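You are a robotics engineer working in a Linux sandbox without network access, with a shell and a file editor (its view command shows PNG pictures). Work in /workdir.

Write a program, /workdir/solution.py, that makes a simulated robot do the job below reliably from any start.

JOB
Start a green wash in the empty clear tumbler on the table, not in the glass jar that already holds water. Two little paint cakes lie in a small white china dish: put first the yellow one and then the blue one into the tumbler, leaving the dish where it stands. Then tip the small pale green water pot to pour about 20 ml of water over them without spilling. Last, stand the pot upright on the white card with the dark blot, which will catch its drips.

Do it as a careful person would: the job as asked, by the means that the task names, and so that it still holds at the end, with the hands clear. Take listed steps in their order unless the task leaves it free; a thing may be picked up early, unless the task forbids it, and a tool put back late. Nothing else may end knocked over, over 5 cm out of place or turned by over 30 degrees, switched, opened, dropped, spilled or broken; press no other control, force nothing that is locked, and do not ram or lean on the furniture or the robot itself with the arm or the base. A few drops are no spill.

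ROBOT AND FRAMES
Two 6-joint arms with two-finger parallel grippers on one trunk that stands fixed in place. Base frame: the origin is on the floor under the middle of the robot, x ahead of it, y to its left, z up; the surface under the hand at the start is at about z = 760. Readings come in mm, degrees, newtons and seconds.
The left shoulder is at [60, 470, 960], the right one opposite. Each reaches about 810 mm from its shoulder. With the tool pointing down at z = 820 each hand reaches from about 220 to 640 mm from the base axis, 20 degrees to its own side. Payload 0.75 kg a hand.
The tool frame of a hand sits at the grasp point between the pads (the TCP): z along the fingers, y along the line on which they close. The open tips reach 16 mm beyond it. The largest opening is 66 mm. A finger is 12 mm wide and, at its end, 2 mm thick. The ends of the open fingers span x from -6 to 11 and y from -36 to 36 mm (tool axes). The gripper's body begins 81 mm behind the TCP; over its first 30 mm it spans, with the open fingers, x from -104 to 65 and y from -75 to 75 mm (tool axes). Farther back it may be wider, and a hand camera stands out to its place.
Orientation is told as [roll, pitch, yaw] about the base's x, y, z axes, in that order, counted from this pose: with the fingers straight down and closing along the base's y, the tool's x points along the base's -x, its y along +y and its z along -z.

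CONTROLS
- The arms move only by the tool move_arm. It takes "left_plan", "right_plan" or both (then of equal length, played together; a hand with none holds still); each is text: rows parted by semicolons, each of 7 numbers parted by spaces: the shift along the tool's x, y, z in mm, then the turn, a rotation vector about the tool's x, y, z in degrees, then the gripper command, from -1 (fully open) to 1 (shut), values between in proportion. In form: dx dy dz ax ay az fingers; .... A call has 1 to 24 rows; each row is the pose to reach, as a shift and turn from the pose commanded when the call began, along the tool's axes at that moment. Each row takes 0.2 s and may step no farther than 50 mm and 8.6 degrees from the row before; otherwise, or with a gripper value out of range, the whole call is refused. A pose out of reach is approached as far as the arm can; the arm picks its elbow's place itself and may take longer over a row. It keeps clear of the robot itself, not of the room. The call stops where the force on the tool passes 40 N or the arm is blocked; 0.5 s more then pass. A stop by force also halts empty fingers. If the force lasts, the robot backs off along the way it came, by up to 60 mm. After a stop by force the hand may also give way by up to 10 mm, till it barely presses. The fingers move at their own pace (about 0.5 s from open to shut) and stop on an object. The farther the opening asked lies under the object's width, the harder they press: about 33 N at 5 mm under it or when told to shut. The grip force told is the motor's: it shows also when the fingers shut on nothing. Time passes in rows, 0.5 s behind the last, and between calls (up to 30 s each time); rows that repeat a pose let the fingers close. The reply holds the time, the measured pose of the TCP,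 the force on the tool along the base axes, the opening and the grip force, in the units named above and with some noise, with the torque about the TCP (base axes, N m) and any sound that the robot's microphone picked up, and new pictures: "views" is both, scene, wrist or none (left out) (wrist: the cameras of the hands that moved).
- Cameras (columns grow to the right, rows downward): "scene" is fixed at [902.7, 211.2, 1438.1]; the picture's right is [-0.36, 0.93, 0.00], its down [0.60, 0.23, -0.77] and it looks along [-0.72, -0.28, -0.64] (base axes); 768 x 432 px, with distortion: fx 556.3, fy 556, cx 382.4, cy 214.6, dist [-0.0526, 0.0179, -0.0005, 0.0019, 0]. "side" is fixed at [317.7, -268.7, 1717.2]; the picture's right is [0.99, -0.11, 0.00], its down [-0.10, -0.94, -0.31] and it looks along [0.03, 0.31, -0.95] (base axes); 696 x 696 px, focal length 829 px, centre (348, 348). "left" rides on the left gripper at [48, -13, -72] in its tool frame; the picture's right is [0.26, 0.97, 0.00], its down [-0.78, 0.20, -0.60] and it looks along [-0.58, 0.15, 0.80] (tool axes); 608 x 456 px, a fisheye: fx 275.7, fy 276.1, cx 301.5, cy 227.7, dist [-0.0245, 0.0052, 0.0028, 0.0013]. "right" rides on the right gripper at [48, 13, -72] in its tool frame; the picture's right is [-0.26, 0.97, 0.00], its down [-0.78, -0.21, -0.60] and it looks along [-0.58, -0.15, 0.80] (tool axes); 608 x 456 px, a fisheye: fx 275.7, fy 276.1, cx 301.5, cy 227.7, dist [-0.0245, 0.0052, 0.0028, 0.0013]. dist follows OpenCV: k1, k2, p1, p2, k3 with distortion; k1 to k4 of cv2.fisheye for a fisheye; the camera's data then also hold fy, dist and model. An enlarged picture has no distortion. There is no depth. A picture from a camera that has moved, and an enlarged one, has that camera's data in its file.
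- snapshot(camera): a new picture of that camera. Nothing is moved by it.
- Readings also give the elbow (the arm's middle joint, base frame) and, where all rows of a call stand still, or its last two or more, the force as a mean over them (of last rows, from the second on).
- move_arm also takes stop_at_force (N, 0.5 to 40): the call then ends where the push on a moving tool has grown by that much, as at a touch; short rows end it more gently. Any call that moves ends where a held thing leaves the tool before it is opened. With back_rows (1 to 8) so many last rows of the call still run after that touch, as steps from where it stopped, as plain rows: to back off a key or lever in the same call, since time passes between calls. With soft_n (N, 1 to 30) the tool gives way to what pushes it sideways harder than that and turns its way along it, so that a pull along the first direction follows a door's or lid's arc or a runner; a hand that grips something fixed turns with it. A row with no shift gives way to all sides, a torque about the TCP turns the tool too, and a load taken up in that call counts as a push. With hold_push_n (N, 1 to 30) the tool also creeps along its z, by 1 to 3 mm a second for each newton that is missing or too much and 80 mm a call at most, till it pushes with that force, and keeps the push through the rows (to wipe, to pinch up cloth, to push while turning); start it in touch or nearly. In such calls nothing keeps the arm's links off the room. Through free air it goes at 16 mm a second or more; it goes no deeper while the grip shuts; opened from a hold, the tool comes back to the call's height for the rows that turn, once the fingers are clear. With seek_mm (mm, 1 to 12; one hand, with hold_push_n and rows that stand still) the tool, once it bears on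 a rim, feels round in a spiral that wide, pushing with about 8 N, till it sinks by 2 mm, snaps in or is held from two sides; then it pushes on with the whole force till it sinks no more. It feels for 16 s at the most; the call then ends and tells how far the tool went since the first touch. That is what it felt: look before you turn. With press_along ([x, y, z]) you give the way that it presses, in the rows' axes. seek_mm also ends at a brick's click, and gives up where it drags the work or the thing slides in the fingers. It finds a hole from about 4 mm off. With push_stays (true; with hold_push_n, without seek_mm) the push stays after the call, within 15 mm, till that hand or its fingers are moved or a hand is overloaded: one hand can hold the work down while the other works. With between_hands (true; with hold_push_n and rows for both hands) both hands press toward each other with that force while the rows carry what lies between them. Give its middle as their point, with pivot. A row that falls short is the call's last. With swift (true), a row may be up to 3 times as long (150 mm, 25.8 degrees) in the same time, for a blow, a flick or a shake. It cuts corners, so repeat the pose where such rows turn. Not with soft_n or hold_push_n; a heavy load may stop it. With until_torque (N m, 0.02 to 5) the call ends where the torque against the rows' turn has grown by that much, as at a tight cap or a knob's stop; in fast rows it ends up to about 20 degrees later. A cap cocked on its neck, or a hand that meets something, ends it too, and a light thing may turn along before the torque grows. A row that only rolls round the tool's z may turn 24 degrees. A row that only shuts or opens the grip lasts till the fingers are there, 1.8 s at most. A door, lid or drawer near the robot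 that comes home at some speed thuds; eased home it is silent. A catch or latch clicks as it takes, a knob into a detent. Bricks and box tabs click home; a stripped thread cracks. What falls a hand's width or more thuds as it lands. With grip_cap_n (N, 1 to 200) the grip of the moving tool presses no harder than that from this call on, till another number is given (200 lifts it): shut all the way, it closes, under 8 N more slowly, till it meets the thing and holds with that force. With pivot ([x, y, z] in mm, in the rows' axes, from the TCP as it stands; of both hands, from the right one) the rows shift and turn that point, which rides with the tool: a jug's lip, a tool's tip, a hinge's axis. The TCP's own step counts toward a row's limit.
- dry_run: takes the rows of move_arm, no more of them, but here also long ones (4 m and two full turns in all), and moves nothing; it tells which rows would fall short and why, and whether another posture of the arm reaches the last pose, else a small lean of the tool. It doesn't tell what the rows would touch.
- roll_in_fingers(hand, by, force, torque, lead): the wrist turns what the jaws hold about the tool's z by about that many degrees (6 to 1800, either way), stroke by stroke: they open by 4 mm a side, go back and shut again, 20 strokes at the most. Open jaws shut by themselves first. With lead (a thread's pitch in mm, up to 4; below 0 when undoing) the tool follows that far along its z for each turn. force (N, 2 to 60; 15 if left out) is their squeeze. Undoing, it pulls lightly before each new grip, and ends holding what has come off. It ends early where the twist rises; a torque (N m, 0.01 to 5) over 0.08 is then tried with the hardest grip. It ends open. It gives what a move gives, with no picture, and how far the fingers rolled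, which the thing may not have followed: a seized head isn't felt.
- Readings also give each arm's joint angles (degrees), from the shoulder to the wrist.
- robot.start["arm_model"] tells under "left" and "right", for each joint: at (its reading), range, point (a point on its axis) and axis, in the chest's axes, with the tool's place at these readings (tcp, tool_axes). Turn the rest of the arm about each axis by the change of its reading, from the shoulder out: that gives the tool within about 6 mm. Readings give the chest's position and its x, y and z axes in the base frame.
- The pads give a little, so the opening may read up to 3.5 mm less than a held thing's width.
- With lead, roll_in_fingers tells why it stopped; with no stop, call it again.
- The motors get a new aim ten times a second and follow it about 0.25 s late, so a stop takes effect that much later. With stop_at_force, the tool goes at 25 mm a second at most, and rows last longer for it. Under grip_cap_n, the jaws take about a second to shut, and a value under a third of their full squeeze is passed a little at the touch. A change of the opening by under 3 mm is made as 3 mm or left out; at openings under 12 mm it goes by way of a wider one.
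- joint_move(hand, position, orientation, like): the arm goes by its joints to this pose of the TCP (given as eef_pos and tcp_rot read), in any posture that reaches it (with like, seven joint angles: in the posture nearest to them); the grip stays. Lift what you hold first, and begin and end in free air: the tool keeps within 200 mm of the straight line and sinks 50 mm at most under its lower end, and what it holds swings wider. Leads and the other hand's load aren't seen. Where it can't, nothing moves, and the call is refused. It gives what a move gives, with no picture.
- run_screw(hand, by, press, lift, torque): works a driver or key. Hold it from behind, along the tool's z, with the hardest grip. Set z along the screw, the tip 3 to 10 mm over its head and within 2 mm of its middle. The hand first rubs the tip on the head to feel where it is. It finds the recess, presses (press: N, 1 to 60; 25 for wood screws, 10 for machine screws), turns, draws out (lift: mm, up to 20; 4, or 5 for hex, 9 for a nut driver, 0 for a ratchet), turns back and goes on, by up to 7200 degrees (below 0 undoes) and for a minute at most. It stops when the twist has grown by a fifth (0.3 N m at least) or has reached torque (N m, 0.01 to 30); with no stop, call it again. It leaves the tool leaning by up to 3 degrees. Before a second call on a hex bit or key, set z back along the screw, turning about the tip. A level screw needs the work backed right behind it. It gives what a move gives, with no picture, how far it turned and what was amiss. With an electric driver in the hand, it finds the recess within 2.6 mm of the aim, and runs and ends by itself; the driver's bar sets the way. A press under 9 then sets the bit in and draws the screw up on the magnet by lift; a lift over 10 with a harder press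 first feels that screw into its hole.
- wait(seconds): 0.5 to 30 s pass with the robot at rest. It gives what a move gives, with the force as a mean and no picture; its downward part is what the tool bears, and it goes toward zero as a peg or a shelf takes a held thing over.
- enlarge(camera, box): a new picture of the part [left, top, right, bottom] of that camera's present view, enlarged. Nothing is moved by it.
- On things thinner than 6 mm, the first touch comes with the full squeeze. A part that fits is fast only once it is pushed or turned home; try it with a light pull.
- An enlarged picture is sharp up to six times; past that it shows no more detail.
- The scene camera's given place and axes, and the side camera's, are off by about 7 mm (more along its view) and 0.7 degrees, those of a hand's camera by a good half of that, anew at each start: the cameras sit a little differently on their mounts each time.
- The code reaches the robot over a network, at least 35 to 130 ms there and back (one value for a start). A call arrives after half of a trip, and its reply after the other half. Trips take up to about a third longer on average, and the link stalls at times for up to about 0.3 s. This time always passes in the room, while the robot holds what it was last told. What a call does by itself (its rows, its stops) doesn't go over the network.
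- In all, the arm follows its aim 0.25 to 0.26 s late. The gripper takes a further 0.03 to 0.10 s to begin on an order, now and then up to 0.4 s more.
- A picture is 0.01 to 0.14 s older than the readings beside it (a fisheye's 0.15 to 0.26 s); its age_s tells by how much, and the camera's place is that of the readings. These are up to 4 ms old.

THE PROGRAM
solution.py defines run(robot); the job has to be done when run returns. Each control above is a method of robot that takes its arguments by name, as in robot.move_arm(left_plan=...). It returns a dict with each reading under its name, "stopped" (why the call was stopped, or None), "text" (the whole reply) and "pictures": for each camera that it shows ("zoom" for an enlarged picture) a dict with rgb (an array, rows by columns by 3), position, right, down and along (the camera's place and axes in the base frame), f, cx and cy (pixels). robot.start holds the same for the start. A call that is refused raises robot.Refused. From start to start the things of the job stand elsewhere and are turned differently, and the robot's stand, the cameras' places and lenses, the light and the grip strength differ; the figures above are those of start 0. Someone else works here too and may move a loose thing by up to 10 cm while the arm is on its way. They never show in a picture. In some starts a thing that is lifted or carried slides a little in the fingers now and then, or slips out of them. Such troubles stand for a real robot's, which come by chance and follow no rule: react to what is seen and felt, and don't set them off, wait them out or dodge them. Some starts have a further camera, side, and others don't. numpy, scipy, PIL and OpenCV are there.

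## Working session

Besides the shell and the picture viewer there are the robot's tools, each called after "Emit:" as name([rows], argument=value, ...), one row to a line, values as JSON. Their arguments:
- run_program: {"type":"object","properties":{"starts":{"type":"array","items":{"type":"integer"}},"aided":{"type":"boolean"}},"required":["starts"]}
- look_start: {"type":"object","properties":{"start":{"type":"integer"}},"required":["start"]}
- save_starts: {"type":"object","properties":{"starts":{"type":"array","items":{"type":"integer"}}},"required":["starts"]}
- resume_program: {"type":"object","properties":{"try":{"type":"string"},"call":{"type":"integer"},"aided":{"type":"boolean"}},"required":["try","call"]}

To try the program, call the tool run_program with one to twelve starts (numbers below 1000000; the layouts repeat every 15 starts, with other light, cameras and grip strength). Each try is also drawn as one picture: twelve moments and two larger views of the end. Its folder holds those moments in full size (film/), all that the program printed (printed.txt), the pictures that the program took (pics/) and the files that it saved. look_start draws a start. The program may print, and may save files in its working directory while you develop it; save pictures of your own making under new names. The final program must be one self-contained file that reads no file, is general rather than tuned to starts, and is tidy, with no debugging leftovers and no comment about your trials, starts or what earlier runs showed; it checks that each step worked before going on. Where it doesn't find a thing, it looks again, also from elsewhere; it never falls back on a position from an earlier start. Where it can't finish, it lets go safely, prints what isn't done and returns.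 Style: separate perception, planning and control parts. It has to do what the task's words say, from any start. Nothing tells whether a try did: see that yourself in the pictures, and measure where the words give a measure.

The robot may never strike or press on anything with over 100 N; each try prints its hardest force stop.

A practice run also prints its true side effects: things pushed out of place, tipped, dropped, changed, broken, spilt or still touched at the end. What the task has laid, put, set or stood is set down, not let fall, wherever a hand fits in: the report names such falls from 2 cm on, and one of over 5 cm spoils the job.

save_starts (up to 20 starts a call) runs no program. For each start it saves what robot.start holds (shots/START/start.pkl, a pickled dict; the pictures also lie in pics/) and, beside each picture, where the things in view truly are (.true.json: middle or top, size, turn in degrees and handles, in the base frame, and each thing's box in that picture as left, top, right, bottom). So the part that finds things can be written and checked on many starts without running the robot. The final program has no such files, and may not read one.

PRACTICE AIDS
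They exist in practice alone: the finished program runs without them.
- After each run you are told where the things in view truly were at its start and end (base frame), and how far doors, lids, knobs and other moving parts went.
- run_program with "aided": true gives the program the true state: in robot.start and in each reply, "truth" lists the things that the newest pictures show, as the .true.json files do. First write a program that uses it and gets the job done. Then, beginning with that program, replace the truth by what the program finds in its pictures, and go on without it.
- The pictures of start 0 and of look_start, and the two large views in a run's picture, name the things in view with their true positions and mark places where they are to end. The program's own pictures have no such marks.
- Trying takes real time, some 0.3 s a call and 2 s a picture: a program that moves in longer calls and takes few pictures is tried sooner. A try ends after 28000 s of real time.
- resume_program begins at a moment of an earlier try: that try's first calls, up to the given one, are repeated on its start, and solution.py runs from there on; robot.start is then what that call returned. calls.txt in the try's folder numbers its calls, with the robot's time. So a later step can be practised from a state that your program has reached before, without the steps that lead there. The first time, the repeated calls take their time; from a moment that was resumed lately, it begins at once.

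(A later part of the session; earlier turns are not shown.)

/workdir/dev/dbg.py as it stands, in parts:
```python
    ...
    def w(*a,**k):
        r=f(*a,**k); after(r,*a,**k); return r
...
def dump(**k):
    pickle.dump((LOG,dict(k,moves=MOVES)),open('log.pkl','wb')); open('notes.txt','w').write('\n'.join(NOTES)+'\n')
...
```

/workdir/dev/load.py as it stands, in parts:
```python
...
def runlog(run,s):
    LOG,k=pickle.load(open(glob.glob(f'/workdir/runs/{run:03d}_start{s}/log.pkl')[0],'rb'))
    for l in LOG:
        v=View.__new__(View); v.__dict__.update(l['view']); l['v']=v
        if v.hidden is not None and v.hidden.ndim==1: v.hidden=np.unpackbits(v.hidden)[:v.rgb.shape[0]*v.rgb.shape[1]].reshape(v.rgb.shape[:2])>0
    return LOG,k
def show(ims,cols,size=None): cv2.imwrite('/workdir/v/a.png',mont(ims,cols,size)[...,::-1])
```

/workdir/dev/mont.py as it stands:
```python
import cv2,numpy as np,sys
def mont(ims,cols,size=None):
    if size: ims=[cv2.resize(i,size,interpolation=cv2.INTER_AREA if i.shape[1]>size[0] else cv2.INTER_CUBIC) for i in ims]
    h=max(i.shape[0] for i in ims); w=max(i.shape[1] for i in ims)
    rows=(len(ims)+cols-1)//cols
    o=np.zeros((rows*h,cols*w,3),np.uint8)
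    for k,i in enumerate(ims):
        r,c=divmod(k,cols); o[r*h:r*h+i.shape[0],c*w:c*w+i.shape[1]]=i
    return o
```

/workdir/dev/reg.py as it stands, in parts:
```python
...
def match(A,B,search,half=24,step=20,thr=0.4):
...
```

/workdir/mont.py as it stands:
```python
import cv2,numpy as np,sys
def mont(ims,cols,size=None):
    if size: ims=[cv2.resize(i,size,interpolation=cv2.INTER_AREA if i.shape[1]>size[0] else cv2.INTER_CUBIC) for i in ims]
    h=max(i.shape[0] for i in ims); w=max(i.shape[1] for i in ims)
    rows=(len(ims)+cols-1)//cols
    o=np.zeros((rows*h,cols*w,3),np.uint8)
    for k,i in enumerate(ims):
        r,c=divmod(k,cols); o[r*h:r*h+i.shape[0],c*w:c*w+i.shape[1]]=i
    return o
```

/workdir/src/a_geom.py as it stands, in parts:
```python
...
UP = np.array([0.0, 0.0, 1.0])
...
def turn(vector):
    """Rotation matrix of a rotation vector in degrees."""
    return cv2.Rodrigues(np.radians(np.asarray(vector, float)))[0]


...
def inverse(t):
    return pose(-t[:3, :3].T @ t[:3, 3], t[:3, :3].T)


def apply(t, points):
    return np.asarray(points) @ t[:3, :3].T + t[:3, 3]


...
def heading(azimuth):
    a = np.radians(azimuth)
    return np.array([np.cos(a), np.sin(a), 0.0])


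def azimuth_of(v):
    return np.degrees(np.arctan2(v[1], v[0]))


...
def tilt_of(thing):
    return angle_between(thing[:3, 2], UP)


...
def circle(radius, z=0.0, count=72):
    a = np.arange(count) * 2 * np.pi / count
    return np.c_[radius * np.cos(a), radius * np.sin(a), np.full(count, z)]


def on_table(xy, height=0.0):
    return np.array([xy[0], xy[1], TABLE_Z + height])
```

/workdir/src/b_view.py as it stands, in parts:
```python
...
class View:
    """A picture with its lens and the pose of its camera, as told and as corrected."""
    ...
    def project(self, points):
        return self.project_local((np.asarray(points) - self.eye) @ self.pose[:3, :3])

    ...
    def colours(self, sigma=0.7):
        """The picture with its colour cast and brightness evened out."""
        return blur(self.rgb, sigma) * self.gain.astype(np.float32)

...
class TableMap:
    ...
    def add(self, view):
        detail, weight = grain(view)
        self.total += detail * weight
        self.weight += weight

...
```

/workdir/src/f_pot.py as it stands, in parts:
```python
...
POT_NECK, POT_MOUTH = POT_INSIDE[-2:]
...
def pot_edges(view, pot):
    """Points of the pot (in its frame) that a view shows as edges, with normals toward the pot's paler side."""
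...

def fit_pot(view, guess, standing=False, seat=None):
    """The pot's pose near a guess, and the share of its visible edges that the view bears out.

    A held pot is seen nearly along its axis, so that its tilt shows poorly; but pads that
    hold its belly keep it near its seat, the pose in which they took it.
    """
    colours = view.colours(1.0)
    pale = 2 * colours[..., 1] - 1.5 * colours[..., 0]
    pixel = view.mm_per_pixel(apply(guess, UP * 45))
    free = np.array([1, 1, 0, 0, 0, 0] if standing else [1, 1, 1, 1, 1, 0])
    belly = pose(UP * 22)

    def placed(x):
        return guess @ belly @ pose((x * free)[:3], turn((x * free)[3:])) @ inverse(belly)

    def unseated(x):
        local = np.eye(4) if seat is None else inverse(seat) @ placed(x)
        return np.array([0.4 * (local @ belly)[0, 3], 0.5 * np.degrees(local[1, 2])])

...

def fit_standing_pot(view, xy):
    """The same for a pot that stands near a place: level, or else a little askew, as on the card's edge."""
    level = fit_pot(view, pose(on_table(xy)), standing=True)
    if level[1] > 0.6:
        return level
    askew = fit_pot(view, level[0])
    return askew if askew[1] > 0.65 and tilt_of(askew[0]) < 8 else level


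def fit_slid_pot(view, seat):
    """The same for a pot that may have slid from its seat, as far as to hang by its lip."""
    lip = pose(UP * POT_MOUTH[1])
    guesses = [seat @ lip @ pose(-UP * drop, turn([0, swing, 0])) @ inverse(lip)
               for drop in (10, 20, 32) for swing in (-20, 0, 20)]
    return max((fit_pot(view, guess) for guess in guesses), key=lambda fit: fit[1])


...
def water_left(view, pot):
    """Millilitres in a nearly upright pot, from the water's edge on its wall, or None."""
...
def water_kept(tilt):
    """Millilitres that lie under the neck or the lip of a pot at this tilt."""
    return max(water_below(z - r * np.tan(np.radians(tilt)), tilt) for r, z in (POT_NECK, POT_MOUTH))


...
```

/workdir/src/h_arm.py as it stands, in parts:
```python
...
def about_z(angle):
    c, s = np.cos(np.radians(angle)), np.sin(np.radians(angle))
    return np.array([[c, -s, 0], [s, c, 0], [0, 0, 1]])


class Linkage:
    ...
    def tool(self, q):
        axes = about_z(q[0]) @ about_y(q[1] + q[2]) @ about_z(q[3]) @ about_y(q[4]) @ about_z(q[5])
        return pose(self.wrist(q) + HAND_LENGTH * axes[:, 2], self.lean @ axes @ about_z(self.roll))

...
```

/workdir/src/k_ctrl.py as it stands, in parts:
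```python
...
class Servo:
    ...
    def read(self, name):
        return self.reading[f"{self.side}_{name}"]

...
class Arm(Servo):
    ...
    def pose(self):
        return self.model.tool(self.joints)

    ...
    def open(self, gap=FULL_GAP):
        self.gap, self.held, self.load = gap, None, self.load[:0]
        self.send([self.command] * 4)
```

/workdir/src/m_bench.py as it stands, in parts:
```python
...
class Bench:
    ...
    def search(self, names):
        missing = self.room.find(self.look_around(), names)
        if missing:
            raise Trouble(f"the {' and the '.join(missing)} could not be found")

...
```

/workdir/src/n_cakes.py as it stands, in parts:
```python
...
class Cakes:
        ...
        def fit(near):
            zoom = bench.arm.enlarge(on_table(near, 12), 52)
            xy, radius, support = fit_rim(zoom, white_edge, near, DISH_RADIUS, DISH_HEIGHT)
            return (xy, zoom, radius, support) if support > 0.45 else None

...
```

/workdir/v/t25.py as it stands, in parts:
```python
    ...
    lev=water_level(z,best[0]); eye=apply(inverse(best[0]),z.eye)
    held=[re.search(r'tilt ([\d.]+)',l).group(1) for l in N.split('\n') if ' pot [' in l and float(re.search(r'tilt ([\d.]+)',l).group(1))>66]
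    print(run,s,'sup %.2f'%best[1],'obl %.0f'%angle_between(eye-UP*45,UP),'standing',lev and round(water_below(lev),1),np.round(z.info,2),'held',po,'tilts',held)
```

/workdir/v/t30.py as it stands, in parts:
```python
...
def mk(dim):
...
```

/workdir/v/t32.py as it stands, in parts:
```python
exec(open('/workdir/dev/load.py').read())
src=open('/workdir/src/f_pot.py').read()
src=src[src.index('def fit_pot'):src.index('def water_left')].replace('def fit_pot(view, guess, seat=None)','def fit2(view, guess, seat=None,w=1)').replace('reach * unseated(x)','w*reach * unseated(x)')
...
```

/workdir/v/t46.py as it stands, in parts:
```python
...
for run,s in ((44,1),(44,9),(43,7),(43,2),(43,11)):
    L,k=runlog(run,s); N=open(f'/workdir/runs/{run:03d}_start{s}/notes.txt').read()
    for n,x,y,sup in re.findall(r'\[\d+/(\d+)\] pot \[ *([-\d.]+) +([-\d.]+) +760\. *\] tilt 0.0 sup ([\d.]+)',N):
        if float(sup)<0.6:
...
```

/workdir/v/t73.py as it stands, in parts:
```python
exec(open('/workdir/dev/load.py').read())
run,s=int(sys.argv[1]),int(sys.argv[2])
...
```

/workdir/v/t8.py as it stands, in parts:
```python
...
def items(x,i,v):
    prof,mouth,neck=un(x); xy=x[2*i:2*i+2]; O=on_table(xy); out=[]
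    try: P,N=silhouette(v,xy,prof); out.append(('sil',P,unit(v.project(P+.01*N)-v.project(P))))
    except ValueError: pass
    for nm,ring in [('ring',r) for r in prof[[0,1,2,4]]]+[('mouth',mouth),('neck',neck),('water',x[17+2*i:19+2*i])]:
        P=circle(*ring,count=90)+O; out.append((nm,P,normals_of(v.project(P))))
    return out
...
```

View /workdir/v/a.png

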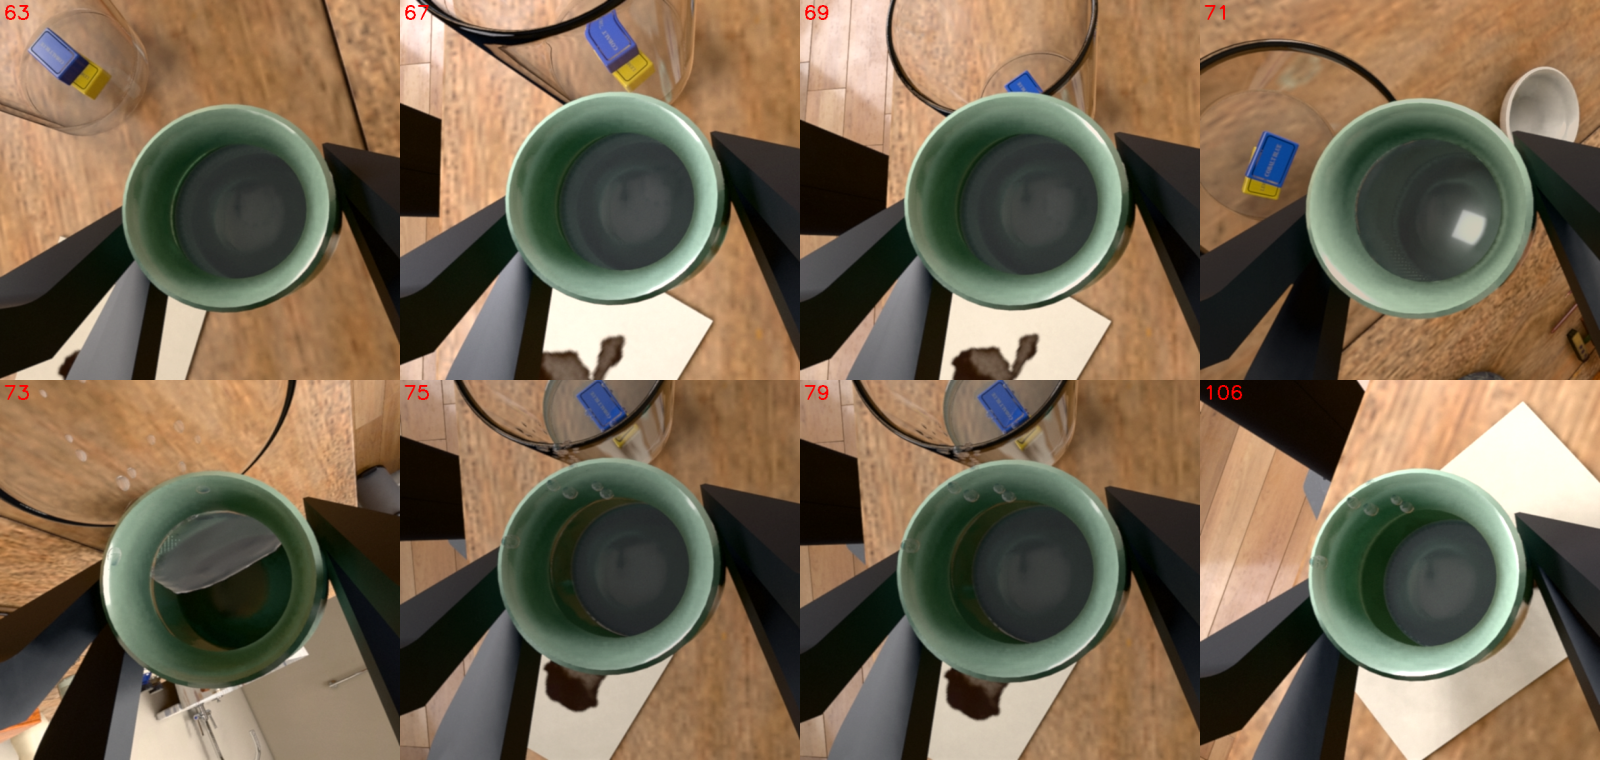

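```bash
cd /workdir && cat > v/held.py <<'E'
exec(open('/workdir/dev/load.py').read())
import re
def held_series(run,s):
    """(index, zoom, tool, seat, gap, new grip?) for the pictures of the held pot"""
    L,k=runlog(run,s); M=k['moves']; N=open(f'/workdir/runs/{run:03d}_start{s}/notes.txt').read().split('\n')
    out=[];seat=None;last=None;seen=set();new=False
    for line in N:
        m=re.match(r'\[(\d+)/(\d+)\] (\w+) (.*)',line)
        if not m: continue
        n,i,what,rest=int(m[1]),int(m[2]),m[3],m[4]
        if what=='pot':
            p=np.array(rest[1:rest.index(']')].split(),float); sup=float(re.search(r'sup ([\d.]+)',rest)[1]); tilt=float(re.search(r'tilt ([\d.]+)',rest)[1])
            if seat is None: last=p
            elif i not in seen:
                seen.add(i); l=L[i-1]; out.append(dict(i=i,v=l['v'],tool=l['tool'],seat=seat,gap=l['gap'],new=new,sup=sup,tilt=tilt,p=p)); new=False
        if what=='shut' and float(rest.split()[0])>40:
            t=M[n-1]['pose']; seat=inverse(t)@pose(last,about_z(azimuth_of(t[:3,2]))); new=True
        if what=='open': seat=None
    return out
def overlay(v,pot,col=(255,0,0),im=None):
    im=np.clip(v.rgb*v.gain,0,255).astype(np.uint8).copy() if im is None else im
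    pts,_=pot_edges(v,pot)
    for p in v.project(apply(pot,pts)): cv2.circle(im,tuple(np.round(p*16).astype(int)),16,col,-1,cv2.LINE_AA,4)
    return im
def desc(held,seat):
    l=inverse(seat)@held; b=apply(l,UP*22)-UP*22
    return f'belly {b.round(1)} pitch {np.degrees(l[0,2]):5.1f} roll {np.degrees(l[1,2]):5.1f}'
E
cat > v/t74.py <<'E'
exec(open('/workdir/v/held.py').read())
S=held_series(int(sys.argv[1]),int(sys.argv[2])); ims=[]
for e in S:
    if e['new']: held=e['seat']
    pot,sup=fit_pot(e['v'],e['tool']@held,seat=e['tool']@e['seat']); held=inverse(e['tool'])@pot
    print(e['i'],e['gap'],'logged',e['tilt'],e['sup'],'| now',round(tilt_of(pot),2),round(sup,2),desc(held,e['seat']),'eye',apply(inverse(pot),e['v'].eye).round())
    if e['i'] in map(int,sys.argv[3:]): ims.append(overlay(e['v'],pot)[90:540,110:560])
if ims: show(ims,3,(540,540))
E
python v/t74.py 53 99 67 69 73
```

```text
63 45.8 logged 0.31 0.77 | now 0.37 0.75 belly [-0.1 -1.5 -0.2] pitch   0.2 roll  -0.1 eye [-10. -16. 117.]
67 45.8 logged 3.39 0.67 | now 1.18 0.79 belly [-0.3 -1.4 -0.5] pitch   0.3 roll  -0.1 eye [-10. -16. 117.]
69 45.8 logged 4.0 0.56 | now 2.05 0.73 belly [-0.1 -1.6 -0.2] pitch   0.1 roll  -0.4 eye [-10. -16. 117.]
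71 45.2 logged 43.81 0.79 | now 43.92 0.79 belly [-2.5 -2.1 -1.4] pitch  -1.1 roll  -0.5 eye [ -7. -15. 118.]
73 45.0 logged 71.37 0.43 | now 71.57 0.44 belly [-1.6 -0.7 -1.7] pitch  -7.9 roll  -0.2 eye [  3. -15. 117.]
75 45.0 logged 1.82 0.45 | now 6.6 0.82 belly [-2.6 -1.2 -0.3] pitch  -2.0 roll  -0.4 eye [ -4. -16. 117.]
79 45.0 logged 1.88 0.45 | now 6.65 0.83 belly [-2.4 -1.5  0.2] pitch  -1.9 roll  -0.4 eye [ -4. -16. 117.]
98 46.0 logged 3.04 0.72 | now 0.14 0.71 belly [-0.3  1.1 -0.1] pitch  -0.4 roll  -0.1 eye [-10. -17. 116.]
102 46.0 logged 0.98 0.68 | now 3.07 0.67 belly [-0.8  1.3 -0.3] pitch  -1.2 roll  -0.2 eye [ -9. -17. 116.]
106 46.0 logged 1.14 0.5 | now 1.53 0.66 belly [-0.6  0.9 -0.6] pitch  -1.3 roll  -0.2 eye [ -9. -17. 116.]
```

View /workdir/v/a.png

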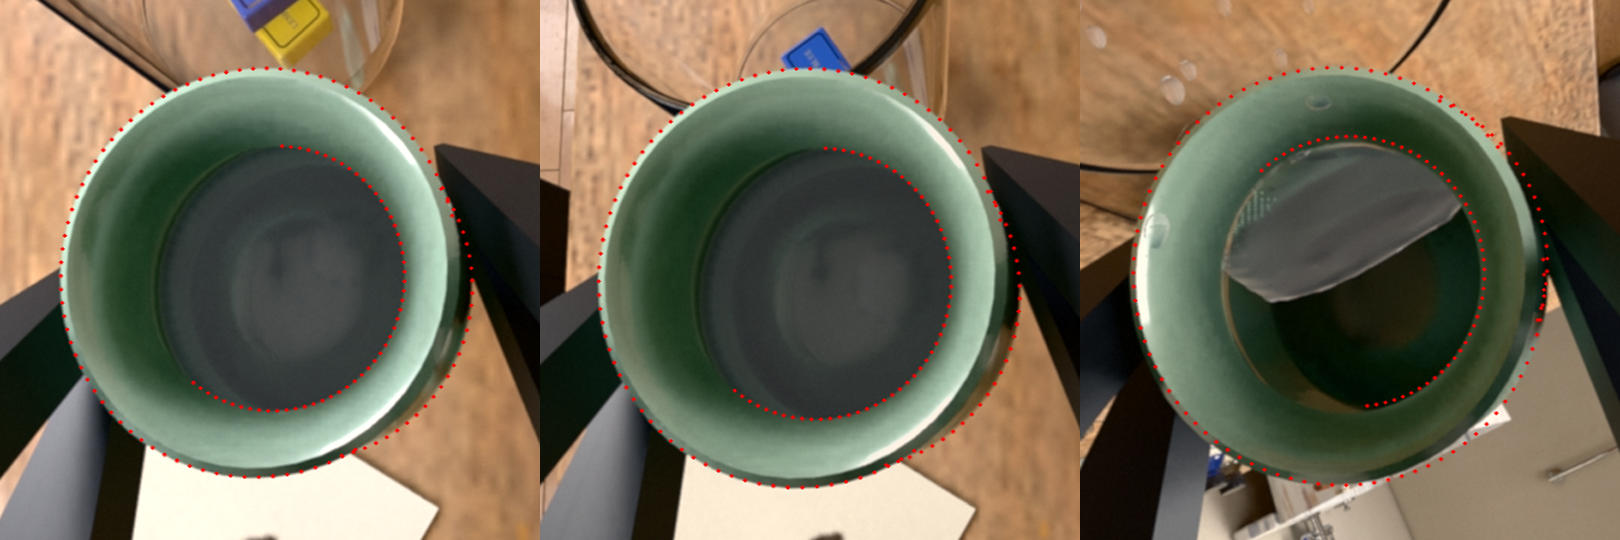

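```bash
cd /workdir; cat > v/t75.py <<'E'
exec(open('/workdir/v/held.py').read())
D={}
for run in (41,46,52,53):
  for d in sorted(glob.glob(f'/workdir/runs/{run:03d}_start*')):
    s=int(d.split('start')[-1])
    S=held_series(run,s)
    for e in S:
        v=e['v']; e['v']=dict(v.__dict__); e['v']['hidden']=np.packbits(v.hidden)
    D[run,s]=S
    print(run,s,' '.join(f"{e['sup']:.2f}" for e in S))
pickle.dump(D,open('/workdir/v/held.pkl','wb'))
E
python v/t75.py
```

```text
Traceback (most recent call last):
  File "/workdir/v/t75.py", line 6, in <module>
    S=held_series(run,s)
  File "<string>", line 15, in held_series
KeyError: 'tool'
```

```bash
cd /workdir && python - <<'E'
p='v/held.py'; s=open(p).read()
s=s.replace("tool=l['tool'],seat=seat,gap=l['gap']","tool=[x for x in L[:i] if x['tag']=='look'][-1]['tool'],seat=seat,gap=M[n-1]['gap']")
open(p,'w').write(s)
E
python v/t75.py
```

```text
41 60 0.74 0.81 0.87 0.85 0.94 0.89 0.89 0.77 0.65
41 61 0.88 0.88 0.86 0.84 0.73 0.84 0.85 0.86 0.72 0.61
41 62 0.88 0.92 0.88 0.89 0.80 0.95 0.93 0.69 0.46
41 63 0.82 0.83 0.79 0.89 0.84 0.83 0.81 0.74 0.78
41 64 0.87 0.83 0.79 0.94 0.59 0.88 0.89 0.69 0.60
41 65 0.79 0.95 0.88 0.85 0.93 0.94 0.94 0.63 0.65
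41 66 0.84 0.92 0.83 0.75 0.98 0.91 0.89 0.75 0.67
41 67 0.72 0.85 0.85 0.89 0.99 0.87 0.87 0.62 0.62
41 68 0.86 0.89 0.88 0.86 0.64 0.90 0.52 0.51 0.51
41 69 0.78 0.82 0.71 0.77 0.64 0.76 0.76 0.70 0.70
41 70 0.87 0.76 0.72 0.74 0.79 0.78 0.77 0.75 0.58
41 71 0.88 0.89 0.90 0.85 0.90 0.86 0.86 0.52 0.53
46 72 0.82 0.77 0.78 0.75 0.76 0.80 0.80 0.72 0.65
46 73 0.82 0.94 0.83 0.79 0.87 0.86 0.87 0.54 0.59
46 74 0.79 0.82 0.77 0.74 0.73 0.79 0.79 0.75 0.76
46 75 0.87 0.93 0.83 0.79 0.96 0.85 0.91 0.51 0.57
46 76 0.89 0.84 0.86 0.71 0.78 0.86 0.85 0.75 0.59
46 77 0.86
46 78 0.66 0.75 0.74 0.90 0.67 0.75 0.76 0.73 0.72
46 79 0.89 0.81 0.79 0.93 0.59 0.81 0.84 0.67 0.69
46 80 0.82 0.90 0.85 0.83 0.91 0.92 0.90 0.67 0.58
46 81 0.86 0.98 0.90 0.85 0.94 0.97 0.97 0.75 0.48
46 82 0.88 0.91 0.86 0.78 0.94 0.93 0.94 0.70 0.61
46 86 0.83 0.84 0.82 0.82 0.94 0.89 0.88 0.70 0.65
52 87 0.85 0.78 0.77 0.75 0.83 0.80 0.80 0.73 0.63
52 88 0.87 0.88 0.88 0.72 0.90 0.92 0.91 0.53 0.64
52 89 0.83 0.84 0.80 0.75 0.78 0.80 0.81 0.74 0.73
52 90 0.77 0.91 0.85 0.85 0.96 0.89 0.85 0.71 0.65
52 91 0.79 0.75 0.78 0.87 0.93 0.84 0.82 0.80 0.63
52 92 0.83 0.96 0.93 0.72 0.63 0.97 0.98 0.83 0.68
52 93 0.88 0.87 0.83 0.89 0.76 0.65 0.65 0.64 0.63
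52 94 0.87 0.85 0.83 0.98 0.68 0.87 0.88 0.76 0.67
52 95 0.78 0.88 0.89 0.77 0.99 0.92 0.94 0.62 0.57
52 96 0.80 0.82 0.78 0.82 0.98 0.84 0.83 0.75 0.62
52 97 0.83 0.91 0.91 0.79 0.99 0.95 0.94 0.66 0.63
52 98 0.86 0.81 0.76 0.81 0.71 0.77 0.75 0.73 0.72
53 100 0.85 0.80 0.77 0.75 0.86 0.79 0.79 0.75 0.67
53 101 0.87 0.72 0.73 0.86 0.86 0.84 0.79 0.67 0.55
53 102 0.79 0.83 0.79 0.76 0.88 0.83 0.58 0.68 0.59
53 106 0.93 0.77 0.79 0.77 0.88 0.89 0.85 0.75 0.69
53 109 0.85 0.78 0.80 0.94 0.79 0.83 0.87 0.67 0.55
53 113 0.85 0.80 0.77 0.79 0.77 0.80 0.79 0.72 0.72
53 117 0.86 0.80 0.78 0.74 0.81 0.78 0.78 0.66 0.62
53 129 0.78 0.79 0.75 0.76 0.54 0.76 0.78 0.68 0.68
53 130 0.77 0.77 0.74 0.83 0.83 0.79 0.80 0.76 0.64
53 99 0.77 0.67 0.56 0.79 0.43 0.45 0.45 0.72 0.68 0.50
```

```bash
cd /workdir && cat >> v/held.py <<'E'
def dataset():
    D=pickle.load(open('/workdir/v/held.pkl','rb'))
    for S in D.values():
        for e in S:
            v=View.__new__(View); v.__dict__.update(e['v']); v.hidden=np.unpackbits(v.hidden)[:v.rgb.shape[0]*v.rgb.shape[1]].reshape(v.rgb.shape[:2])>0; e['v']=v
    return D
def pitch(held,seat): return np.degrees((inverse(seat)@held)[0,2])
def evaluate(fit,keys=None,quiet=False):
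    D=dataset(); J=[];SU=[];t=time.time();R={}
    for key,S in D.items():
        if keys and key not in keys: continue
        row=[]
        for e in S:
            if e['new']: held=e['seat']
            p0=pitch(held,e['seat'])
            pot,sup=fit(e['v'],e['tool'],held,e['seat']); held=inverse(e['tool'])@pot
            p=pitch(held,e['seat']); J.append(p-p0); SU.append(sup); row.append((p,sup,held))
        R[key]=row
        if not quiet and (max(abs(r[0]) for r in row)>2.5 or min(r[1] for r in row)<0.5): print(key,' '.join(f'{p:5.1f}/{s:.2f}' for p,s,_ in row))
    J=np.abs(J); print('jumps rms',np.sqrt(np.mean(J**2)).round(2),'>2',(J>2).sum(),'>4',(J>4).sum(),'of',len(J),'support mean',np.mean(SU).round(3),'<0.6',(np.array(SU)<0.6).sum(),'s/fit',round((time.time()-t)/len(J),2))
    return R
E
cat > v/t76.py <<'E'
exec(open('/workdir/v/held.py').read())
def chain(v,tool,held,seat): return fit_pot(v,tool@held,seat=tool@seat)
def multi(v,tool,held,seat):
    lip=pose(UP*POT_MOUTH[1])
    return max((fit_pot(v,tool@g,seat=tool@seat) for g in [held,seat]+[held@lip@pose(UP*0,turn([0,a,0]))@inverse(lip) for a in (-4,4)]),key=lambda f:f[1])
evaluate(globals()[sys.argv[1]])
E
(python v/t76.py chain > v/o1.txt &  python v/t76.py multi > v/o2.txt; wait); cat v/o1.txt; echo; cat v/o2.txt
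```

```text
(41, 62)  -1.5/0.88  -0.6/0.92  -0.7/0.89  -3.0/0.89  -3.4/0.84  -3.0/0.95  -3.2/0.93  -4.2/0.69  -3.5/0.45
(41, 63)  -0.5/0.81  -0.2/0.81  -0.0/0.79  -0.1/0.89   0.1/0.85  -0.2/0.83  -0.2/0.83  -3.0/0.74   0.1/0.78
(41, 68)  -0.5/0.86  -1.0/0.89  -0.6/0.87  -1.8/0.87  -4.0/0.64  -1.9/0.92  -0.0/0.56   0.3/0.56  -0.4/0.56
(41, 71)  -0.8/0.89  -0.5/0.90  -0.3/0.88  -2.8/0.86  -2.7/0.89  -3.2/0.77  -2.8/0.86  -3.0/0.56  -3.8/0.54
(46, 73)  -0.4/0.80  -0.1/0.92  -0.2/0.83  -0.3/0.79  -0.4/0.90  -0.3/0.86  -0.4/0.87  -4.1/0.67  -3.0/0.59
(46, 75)  -1.2/0.85  -0.8/0.88  -0.8/0.76  -1.0/0.77  -1.4/0.95  -0.5/0.91  -0.5/0.89  -0.4/0.70  -1.6/0.49
(46, 78)   0.3/0.66   1.0/0.75   0.8/0.76  -2.9/0.90  -2.4/0.67   0.9/0.77   1.0/0.75   0.9/0.72   0.8/0.73
(46, 80)  -1.0/0.82  -1.1/0.90  -1.0/0.85  -5.4/0.83  -5.8/0.91  -5.6/0.94  -5.6/0.92  -5.4/0.67  -4.2/0.55
(52, 88)  -1.3/0.83  -0.5/0.84  -0.5/0.88  -0.8/0.72  -0.5/0.92  -0.5/0.92  -0.5/0.92  -4.4/0.78  -1.8/0.72
(52, 90)  -2.2/0.70  -2.6/0.87  -2.7/0.83  -3.2/0.86  -6.4/0.96  -5.2/0.86  -4.6/0.82  -0.4/0.69  -1.5/0.63
(52, 91)  -1.0/0.81  -0.7/0.77  -0.7/0.80  -0.3/0.86  -0.8/0.92  -0.8/0.85  -0.8/0.85   2.8/0.65   2.3/0.60
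(52, 93)  -0.4/0.80  -0.5/0.93  -0.3/0.83  -0.2/0.88   0.3/0.75  -0.6/0.66  -0.7/0.65  -4.2/0.64  -5.0/0.62
(52, 95)  -0.2/0.76  -0.7/0.88  -0.7/0.89  -0.8/0.76  -0.7/0.98  -0.8/0.93  -0.7/0.93   1.7/0.63   3.3/0.58
(53, 101)   0.7/0.86   1.3/0.73   0.8/0.74  -0.5/0.85  -0.9/0.87   0.8/0.83   3.3/0.72   3.5/0.68   3.5/0.64
(53, 102)  -0.6/0.80  -0.6/0.82  -1.3/0.80  -1.8/0.76  -2.4/0.88  -2.8/0.85  -2.8/0.84  -4.5/0.68  -4.2/0.56
(53, 129)   0.1/0.79   0.3/0.80   0.2/0.72  -0.7/0.77  -3.7/0.51   0.3/0.75   0.5/0.77  -0.1/0.69  -0.1/0.66
(53, 130)  -0.2/0.95   1.6/0.53   1.4/0.49  -0.2/0.83  -0.8/0.82   0.9/0.67   0.9/0.69  -1.2/0.69  -0.4/0.61
(53, 99)   0.2/0.75   0.3/0.79   0.1/0.73  -1.1/0.79  -7.9/0.44  -2.0/0.82  -1.9/0.83  -0.4/0.71  -1.2/0.67  -1.3/0.66
jumps rms 1.01 >2 24 >4 5 of 408 support mean 0.792 <0.6 21 s/fit 0.1

(41, 62)  -1.4/0.88  -0.6/0.92  -0.7/0.89  -3.0/0.89  -3.4/0.83  -3.0/0.95  -3.2/0.93  -4.4/0.70  -3.9/0.47
(41, 68)  -0.5/0.86  -1.0/0.92  -0.6/0.89  -1.8/0.87  -3.8/0.64  -1.9/0.90   0.3/0.58   0.5/0.58  -0.4/0.56
(41, 71)  -0.8/0.89  -0.4/0.91  -0.2/0.88  -2.9/0.87  -2.7/0.90  -3.1/0.78  -2.9/0.86  -3.0/0.56  -3.8/0.54
(46, 73)  -0.4/0.80  -0.1/0.94  -0.2/0.83  -0.3/0.80  -0.4/0.89  -0.3/0.86  -0.3/0.87  -3.9/0.67  -3.1/0.60
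(46, 75)  -1.1/0.87  -0.8/0.90  -0.7/0.83  -0.9/0.78  -1.3/0.94  -0.6/0.90  -0.6/0.90  -2.6/0.72  -1.7/0.50
(46, 78)   0.2/0.67   1.0/0.77   0.8/0.76  -2.9/0.90  -2.3/0.68   0.9/0.77   0.9/0.77   0.8/0.74   0.8/0.73
(46, 80)  -1.0/0.83  -1.0/0.90  -1.0/0.85  -5.4/0.83  -5.9/0.91  -5.6/0.95  -5.6/0.92  -5.3/0.68  -4.2/0.55
(52, 88)  -1.1/0.86  -0.4/0.85  -0.4/0.89  -0.7/0.72  -0.5/0.92  -0.5/0.92  -0.5/0.91  -4.2/0.78  -2.0/0.71
(52, 90)  -2.2/0.72  -2.6/0.88  -2.5/0.84  -3.2/0.87  -6.4/0.96  -5.2/0.87  -4.6/0.82  -0.4/0.69  -1.5/0.72
(52, 93)  -0.2/0.86  -0.5/0.91  -0.6/0.85  -0.2/0.89   0.2/0.76  -0.6/0.66  -0.7/0.65  -4.2/0.64  -4.9/0.63
(52, 95)  -0.3/0.78  -0.7/0.88  -0.7/0.89  -0.8/0.76  -0.7/0.99  -0.8/0.94  -0.7/0.93   1.5/0.64   3.3/0.58
(53, 101)   0.7/0.86   3.4/0.71   0.9/0.74  -0.5/0.85  -0.9/0.88   0.9/0.84   3.3/0.73   3.5/0.68   3.6/0.65
(53, 102)  -0.7/0.80  -0.6/0.82  -1.1/0.82  -1.8/0.76  -2.3/0.88  -2.8/0.87  -2.8/0.85  -4.7/0.69  -4.1/0.56
(53, 130)  -0.2/0.95  -0.5/0.77  -0.3/0.81  -0.2/0.83  -0.8/0.82  -0.5/0.73  -0.5/0.76  -4.3/0.76  -0.5/0.64
(53, 99)   0.1/0.77   0.2/0.79   0.1/0.73  -1.1/0.79  -7.9/0.45  -2.0/0.81  -1.7/0.84  -0.2/0.73  -1.2/0.68  -1.3/0.67
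jumps rms 0.99 >2 24 >4 4 of 408 support mean 0.799 <0.6 17 s/fit 0.36
```

```bash
cd /workdir && cat > v/t77.py <<'E'
exec(open('/workdir/v/held.py').read())
import inspect
src=open('/workdir/src/f_pot.py').read()
body=src[src.index('def fit_pot('):src.index('def fit_standing_pot')]
V={
 'base':[],
 'r1.8':[('2 * colours[..., 1] - 1.5 * colours[..., 0]','2.3 * colours[..., 1] - 2.1 * colours[..., 0]')],
 'log':[('2 * colours[..., 1] - 1.5 * colours[..., 0]','200 * np.log(colours[..., 1]+15) - 160 * np.log(colours[..., 0]+15)')],
 'log2':[('2 * colours[..., 1] - 1.5 * colours[..., 0]','260 * np.log(colours[..., 1]+30) - 230 * np.log(colours[..., 0]+30)')],
 'sqrt':[('2 * colours[..., 1] - 1.5 * colours[..., 0]','44 * np.sqrt(colours[..., 1]) - 36 * np.sqrt(colours[..., 0])')],
 'prior':[('0.4 * (local','0.8 * (local')],
}
def chain(v,tool,held,seat): return fit_pot(v,tool@held,seat=tool@seat)
for name in sys.argv[1:]:
    b=body
    for a,c in V[name]: assert a in b; b=b.replace(a,c)
    exec(b); print(name,end=' '); evaluate(chain,quiet=True)
E
(python v/t77.py r1.8 log prior > v/o1.txt &  python v/t77.py log2 sqrt > v/o2.txt; wait); cat v/o1.txt v/o2.txt
```

```text
r1.8 jumps rms 0.87 >2 12 >4 4 of 408 support mean 0.878 <0.6 1 s/fit 0.07
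log jumps rms 1.0 >2 21 >4 5 of 408 support mean 0.795 <0.6 28 s/fit 0.07
prior jumps rms 1.29 >2 37 >4 12 of 408 support mean 0.772 <0.6 35 s/fit 0.07
log2 jumps rms 0.98 >2 20 >4 5 of 408 support mean 0.825 <0.6 7 s/fit 0.08
sqrt jumps rms 1.0 >2 22 >4 6 of 408 support mean 0.82 <0.6 23 s/fit 0.07
```

```bash
cd /workdir && python - <<'E'
p='v/t77.py'; s=open(p).read()
s=s.replace("def chain","""def mk(g,r,b=0,extra=[]): return [('2 * colours[..., 1] - 1.5 * colours[..., 0]',f'{g} * colours[..., 1] - {r} * colours[..., 0] + {b} * colours[..., 2]')]+extra
V.update(a=mk(2.3,2.0),b=mk(2.4,2.3),c=mk(2.5,2.5),d=mk(2.8,2.2,-0.4),e=mk(1.9,2.1,0.4),f=mk(2.3,2.1,0,[('0.4 * (local','0.2 * (local')]),g=mk(3,2.7),h=mk(2.2,1.8))
def chain""",1)
open(p,'w').write(s)
E
(python v/t77.py a b c d > v/o1.txt &  python v/t77.py e f g h > v/o2.txt; wait); cat v/o1.txt v/o2.txt
```

```text
a jumps rms 0.95 >2 16 >4 4 of 408 support mean 0.862 <0.6 8 s/fit 0.07
b jumps rms 0.76 >2 12 >4 4 of 408 support mean 0.882 <0.6 2 s/fit 0.07
c jumps rms 0.74 >2 13 >4 4 of 408 support mean 0.876 <0.6 1 s/fit 0.05
d jumps rms 0.78 >2 13 >4 4 of 408 support mean 0.888 <0.6 2 s/fit 0.05
e jumps rms 0.79 >2 11 >4 4 of 408 support mean 0.854 <0.6 3 s/fit 0.06
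f jumps rms 0.63 >2 7 >4 2 of 408 support mean 0.879 <0.6 0 s/fit 0.07
g jumps rms 0.91 >2 13 >4 4 of 408 support mean 0.884 <0.6 3 s/fit 0.06
h jumps rms 0.91 >2 19 >4 3 of 408 support mean 0.838 <0.6 12 s/fit 0.06
```

```bash
cd /workdir && python - <<'E'
p='v/t77.py'; s=open(p).read()
s=s.replace("def chain","""P=lambda w:[('0.4 * (local',f'{w} * (local')]
V.update(i=mk(2.4,2.3,0,P(0.2)),j=mk(2.4,2.3,0,P(0.1)),k=mk(2.6,2.3,-0.2,P(0.2)),l=mk(2.5,2.5,0,P(0.2)),m=mk(2.4,2.3,0,P(0.0)),n=mk(2,1.5,0,P(0.2)))
def chain""",1).replace("quiet=True","quiet=not name.endswith('!')").replace("V[name]","V[name.strip('!')]")
open(p,'w').write(s)
E
(python v/t77.py 'i!' j k > v/o1.txt &  python v/t77.py l m n > v/o2.txt; wait); cat v/o1.txt v/o2.txt
```

```text
i! (41, 60)  -0.6/0.98  -0.4/0.98  -0.6/0.94  -0.7/0.86  -0.3/0.79  -0.6/0.95  -0.5/0.94  -0.2/0.70  -2.5/0.74
(41, 62)  -0.9/0.91  -0.8/0.95  -0.7/0.92  -3.0/0.88  -3.1/0.68  -3.1/0.98  -3.1/0.98  -3.2/0.91  -3.0/0.87
(41, 71)  -1.2/0.88  -0.8/0.94  -0.6/0.93  -2.8/0.83  -2.6/0.95  -2.8/0.98  -2.6/0.98  -2.6/0.91  -2.9/0.84
(46, 73)  -0.5/0.96  -0.4/0.98  -0.3/0.93  -0.5/0.81  -0.6/0.81  -0.5/0.93  -0.6/0.90  -4.3/0.88  -4.4/0.81
(46, 78)   0.8/0.96  -2.1/1.00  -2.0/1.00  -2.2/0.92  -2.7/0.68  -2.3/0.98  -2.1/0.97  -2.4/0.83  -2.2/0.82
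(46, 80)  -1.3/0.97  -1.3/0.98  -1.2/0.95  -5.7/0.87  -5.5/0.82  -5.5/0.95  -5.5/0.98  -5.3/0.95  -5.7/0.92
(52, 90)  -1.8/0.96  -2.6/0.93  -2.2/0.94  -3.3/0.82  -6.6/0.79  -6.7/0.98  -6.7/0.92  -6.0/0.91  -5.9/0.86
(52, 93)  -0.5/0.99  -0.5/0.99  -0.5/0.96  -0.6/0.90   0.5/0.74   0.2/0.96   0.1/0.96  -4.5/0.84  -4.7/0.81
jumps rms 0.63 >2 8 >4 2 of 408 support mean 0.883 <0.6 1 s/fit 0.06
j jumps rms 0.63 >2 9 >4 2 of 408 support mean 0.883 <0.6 1 s/fit 0.07
k jumps rms 0.63 >2 8 >4 2 of 408 support mean 0.89 <0.6 1 s/fit 0.07
l jumps rms 0.64 >2 9 >4 2 of 408 support mean 0.877 <0.6 0 s/fit 0.06
m jumps rms 0.64 >2 9 >4 2 of 408 support mean 0.883 <0.6 1 s/fit 0.07
n jumps rms 1.06 >2 27 >4 8 of 408 support mean 0.797 <0.6 15 s/fit 0.1
```

```bash
cd /workdir; python - <<'E'
p='v/t77.py'; s=open(p).read()
s=s.replace("def chain","""V.update(o=mk(2.4,2.3,0,P(0.0)+[('0.5 * np.degrees','0 * np.degrees')]))
def chain""",1)
open(p,'w').write(s)
E
python v/t77.py o > v/o1.txt &
cat > v/t78.py <<'E'
exec(open('/workdir/dev/load.py').read())
import re
src=open('/workdir/src/f_pot.py').read()
body=src[src.index('def fit_pot('):src.index('def fit_standing_pot')]
old=fit_pot
exec(body.replace('2 * colours[..., 1] - 1.5 * colours[..., 0]','2.4 * colours[..., 1] - 2.3 * colours[..., 0]')); new=fit_pot
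rng=np.random.default_rng(0); R=[]
for run in (41,46,52,53):
  for d in sorted(glob.glob(f'/workdir/runs/{run:03d}_start*')):
    s=int(d.split('start')[-1]); L,k=runlog(run,s); N=open(d+'/notes.txt').read()
    for i,x,y in re.findall(r'\[\d+/(\d+)\] pot \[ *([-\d.]+) +([-\d.]+) +760\. *\] tilt 0.0',N):
        z=L[int(i)-1]['v']; xy=np.array([x,y],float); g=xy+rng.uniform(-4,4,2); row=[run,s,int(i)]
        for fit_pot in (old,new):
            pot,sup=fit_standing_pot(z,g); w=water_left(z,pot)
            far=fit_standing_pot(z,xy+25*heading(int(i)*77)[:2])
            row+=[np.linalg.norm(pot[:2,3]-xy),sup,np.nan if w is None else w,far[1]*(np.linalg.norm(far[0][:2,3]-xy)>3)]
        R.append(row)
R=np.array(R); print(len(R))
for n,c in (('old',3),('new',7)):
    print(n,'shift pct50/95/max',np.percentile(R[:,c],[50,95,100]).round(2),'support min/5/50',np.percentile(R[:,c+1],[0,5,50]).round(2),'levels',np.isfinite(R[:,c+2]).sum(),'false support max/95',np.percentile(R[:,c+3],[100,95]).round(2))
dw=R[:,9]-R[:,5]; print('level new-old',np.nanpercentile(dw,[0,5,50,95,100]).round(2))
print(R[(R[:,8]<0.6)|(R[:,7]>1)|(np.abs(dw)>0.6)].round(2))
E
python v/t78.py; wait; cat v/o1.txt; ls v/t6*.py; grep -l fit_caught_pot v/*.py
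```

```text
203
old shift pct50/95/max [0.01 0.02 4.78] support min/5/50 [0.11 0.67 0.86] levels 96 false support max/95 [0.14 0.  ]
new shift pct50/95/max [0.08 0.36 4.98] support min/5/50 [0.12 0.61 0.83] levels 96 false support max/95 [0.13 0.  ]
level new-old [-1.31 -0.87 -0.29 -0.15  0.29]
[[ 41.    60.    91.     0.     0.74  16.66   0.     0.3    0.71  15.79   0.  ]
 [ 41.    61.   105.     0.01   0.82  15.93   0.     0.31   0.7   15.06   0.  ]
 [ 41.    66.    53.     0.02   0.68  36.83   0.     0.23   0.74  36.11   0.  ]
 [ 41.    66.    91.     0.01   0.85  17.82   0.     0.22   0.69  16.95   0.  ]
 [ 41.    67.    91.     0.01   0.75  12.74   0.     0.27   0.69  11.86   0.  ]
 [ 41.    69.    91.     0.01   0.77  16.37   0.     0.35   0.65  15.2    0.  ]
 [ 41.    70.    91.     0.     0.74  15.2    0.     0.29   0.72  14.33   0.  ]
 [ 46.    73.    91.     0.01   0.74  15.49   0.     0.36   0.67  14.77   0.  ]
 [ 46.    75.    91.     0.03   0.76  14.91   0.     0.3    0.65  14.04   0.  ]
 [ 46.    76.    91.     0.     0.68  13.75   0.     0.36   0.61  12.88   0.  ]
 [ 46.    77.    67.     0.01   0.15    nan   0.     0.36   0.15    nan   0.  ]
 [ 46.    77.    68.     4.78   0.14    nan   0.     4.98   0.13    nan   0.  ]
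 [ 46.    77.    72.     0.07   0.15    nan   0.     2.67   0.15    nan   0.  ]
 [ 46.    77.    73.     1.5    0.12    nan   0.     2.84   0.13    nan   0.  ]
 [ 46.    77.    85.     0.02   0.13    nan   0.14   1.14   0.12    nan   0.13]
 [ 46.    77.    86.     0.52   0.11    nan   0.     1.79   0.14    nan   0.  ]
 [ 46.    77.    90.     0.01   0.15    nan   0.     1.81   0.14    nan   0.  ]
 [ 46.    77.    91.     0.05   0.17    nan   0.     2.42   0.15    nan   0.  ]
 [ 46.    77.    95.     0.12   0.14    nan   0.     1.6    0.13    nan   0.  ]
 [ 46.    77.    96.     0.16   0.13    nan   0.     1.65   0.15    nan   0.  ]
 [ 46.    80.    91.     0.01   0.77  16.95   0.     0.31   0.75  16.08   0.  ]
 [ 46.    82.    91.     0.01   0.79  13.9    0.     0.27   0.75  13.17   0.  ]
 [ 52.    88.    91.     0.01   0.77  14.91   0.     0.33   0.69  13.61   0.  ]
 [ 52.    91.    91.     0.     0.76  15.64   0.     0.27   0.76  14.77   0.  ]
 [ 52.    97.    91.     0.01   0.75  15.93   0.     0.3    0.71  15.2    0.  ]
 [ 53.   129.    91.     0.     0.71  16.51   0.     0.32   0.68  15.79   0.  ]
 [ 53.   130.    91.     0.01   0.73  15.35   0.     0.32   0.68  14.04   0.  ]]
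o jumps rms 1.15 >2 24 >4 4 of 408 support mean 0.886 <0.6 3 s/fit 0.08
v/t6.py
v/t60.py
v/t61.py
v/t62.py
v/t63.py
v/t64.py
v/t65.py
v/t66.py
v/t67.py
```

```bash
cd /workdir && cp -r src old/src_053 && python - <<'E'
p='src/f_pot.py'; s=open(p).read()
old='''    A held pot is seen nearly along its axis, so that its tilt shows poorly; but pads that
    hold its belly keep it near its seat, the pose in which they took it.
    """
    colours = view.colours(1.0)
    pale = 2 * colours[..., 1] - 1.5 * colours[..., 0]
'''
new='''    A held pot is seen nearly along its axis, so that its tilt shows poorly; but pads that
    hold its belly keep it near its seat, the pose in which they took it. Its outline then
    lies partly in the hand's shade, and is told by hue rather than by brightness.
    """
    red, green, _ = np.moveaxis(view.colours(1.0), -1, 0)
    pale = 2 * green - 1.5 * red if seat is None else 2.4 * green - 2.3 * red
'''
assert old in s; s=s.replace(old,new).replace('0.4 * (local @ belly)','0.2 * (local @ belly)')
open(p,'w').write(s)
E
cat > v/t79.py <<'E'
exec(open('/workdir/v/held.py').read())
import re
D=dataset(); R=[]
for (run,s),S in D.items():
    N=open(f'/workdir/runs/{run:03d}_start{s}/notes.txt').read()
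    m=re.findall(r'\[\d+/(\d+)\] level ([\w.]+)',N); m=[(int(i),w) for i,w in m if int(i) in [e['i'] for e in S]]
    if not m: continue
    tilts=[]
    for e in S:
        if e['new']: held=e['seat']
        pot,sup=fit_pot(e['v'],e['tool']@held,seat=e['tool']@e['seat']); held=inverse(e['tool'])@pot; tilts.append((tilt_of(pot),e['tilt']))
        if e['i']==m[0][0]: w=water_left(e['v'],pot)
    L,k=runlog(run,s); p=re.findall(r'\[\d+/(\d+)\] pot \[ *([-\d.]+) +([-\d.]+) +760\. *\] tilt 0.0',N)[-1]
    z=L[int(p[0])-1]['v']; st=water_left(z,fit_pot(z,pose(on_table([float(p[1]),float(p[2])],1.3)),standing=True)[0])
    f=lambda w: np.nan if w in(None,'None') else float(w)
    R.append([run,s,f(st),f(m[0][1]),f(w),*max(tilts)])
R=np.array(R)
for n,c,t in(('old',3,6),('new',4,5)):
    d=R[:,c]-R[:,2]; hb=R[:,2]-[water_kept(a) for a in R[:,t]]
    print(n,'in-hand minus standing: mean',np.nanmean(d).round(2),'sd',np.nanstd(d).round(2),'range',np.nanmin(d).round(2),np.nanmax(d).round(2),'none',np.isnan(R[:,c]).sum(),'| held back',np.nanmean(hb).round(2),np.nanstd(hb).round(2),np.nanmin(hb).round(2),np.nanmax(hb).round(2))
E
python v/t79.py; grep -l "slid too far" runs/*/notes.txt
```

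```text
old in-hand minus standing: mean -0.21 sd 0.43 range -1.11 1.63 none 1 | held back 4.04 0.97 -0.78 5.65
new in-hand minus standing: mean -0.26 sd 0.37 range -1.7 0.46 none 0 | held back 4.14 0.54 2.92 5.42
runs/038_start36/notes.txt
runs/040_start47/notes.txt
runs/041_start61/notes.txt
runs/042_start54/notes.txt
```

```bash
cd /workdir && cat > v/t80.py <<'E'
exec(open('/workdir/v/held.py').read())
for run,s in ((38,36),(40,47),(41,61),(42,54)):
    N=open(f'/workdir/runs/{run:03d}_start{s}/notes.txt').read()
    at=int(re.search(r'/(\d+)\] TROUBLE the pot has slid',N)[1])
    for e in held_series(run,s):
        if e['new']: held=e['seat']
        pot,sup=fit_pot(e['v'],e['tool']@held,seat=e['tool']@e['seat']); held=inverse(e['tool'])@pot
        if at-12<e['i']<=at:
            p2,s2=fit_slid_pot(e['v'],e['tool']@e['seat'])
            print(run,s,e['i'],'gap',e['gap'],'seated',round(sup,2),desc(held,e['seat']),'| slid',round(s2,2),desc(inverse(e['tool'])@p2,e['seat']))
E
python v/t80.py
```

```text
38 36 61 gap 38.6 seated 0.97 belly [ -1.1  -0.  -26.6] pitch  -1.6 roll  -0.0 | slid 0.89 belly [ -1.2  -0.2 -26.7] pitch  -1.3 roll   0.5
40 47 63 gap 38.4 seated 1.0 belly [  2.5  -0.8 -25.2] pitch  -0.8 roll  -0.2 | slid 0.93 belly [  2.3  -0.9 -25.2] pitch  -0.3 roll  -0.0
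41 61 63 gap 38.8 seated 0.91 belly [  2.5  -1.  -26.2] pitch  -1.3 roll   0.0 | slid 0.88 belly [  2.4  -1.2 -26.2] pitch  -0.8 roll   0.4
42 54 69 gap 38.1 seated 0.64 belly [  2.3   0.9 -24.3] pitch  -0.9 roll  -0.3 | slid 0.8 belly [  2.1   0.9 -24.4] pitch  -0.3 roll  -0.4
```

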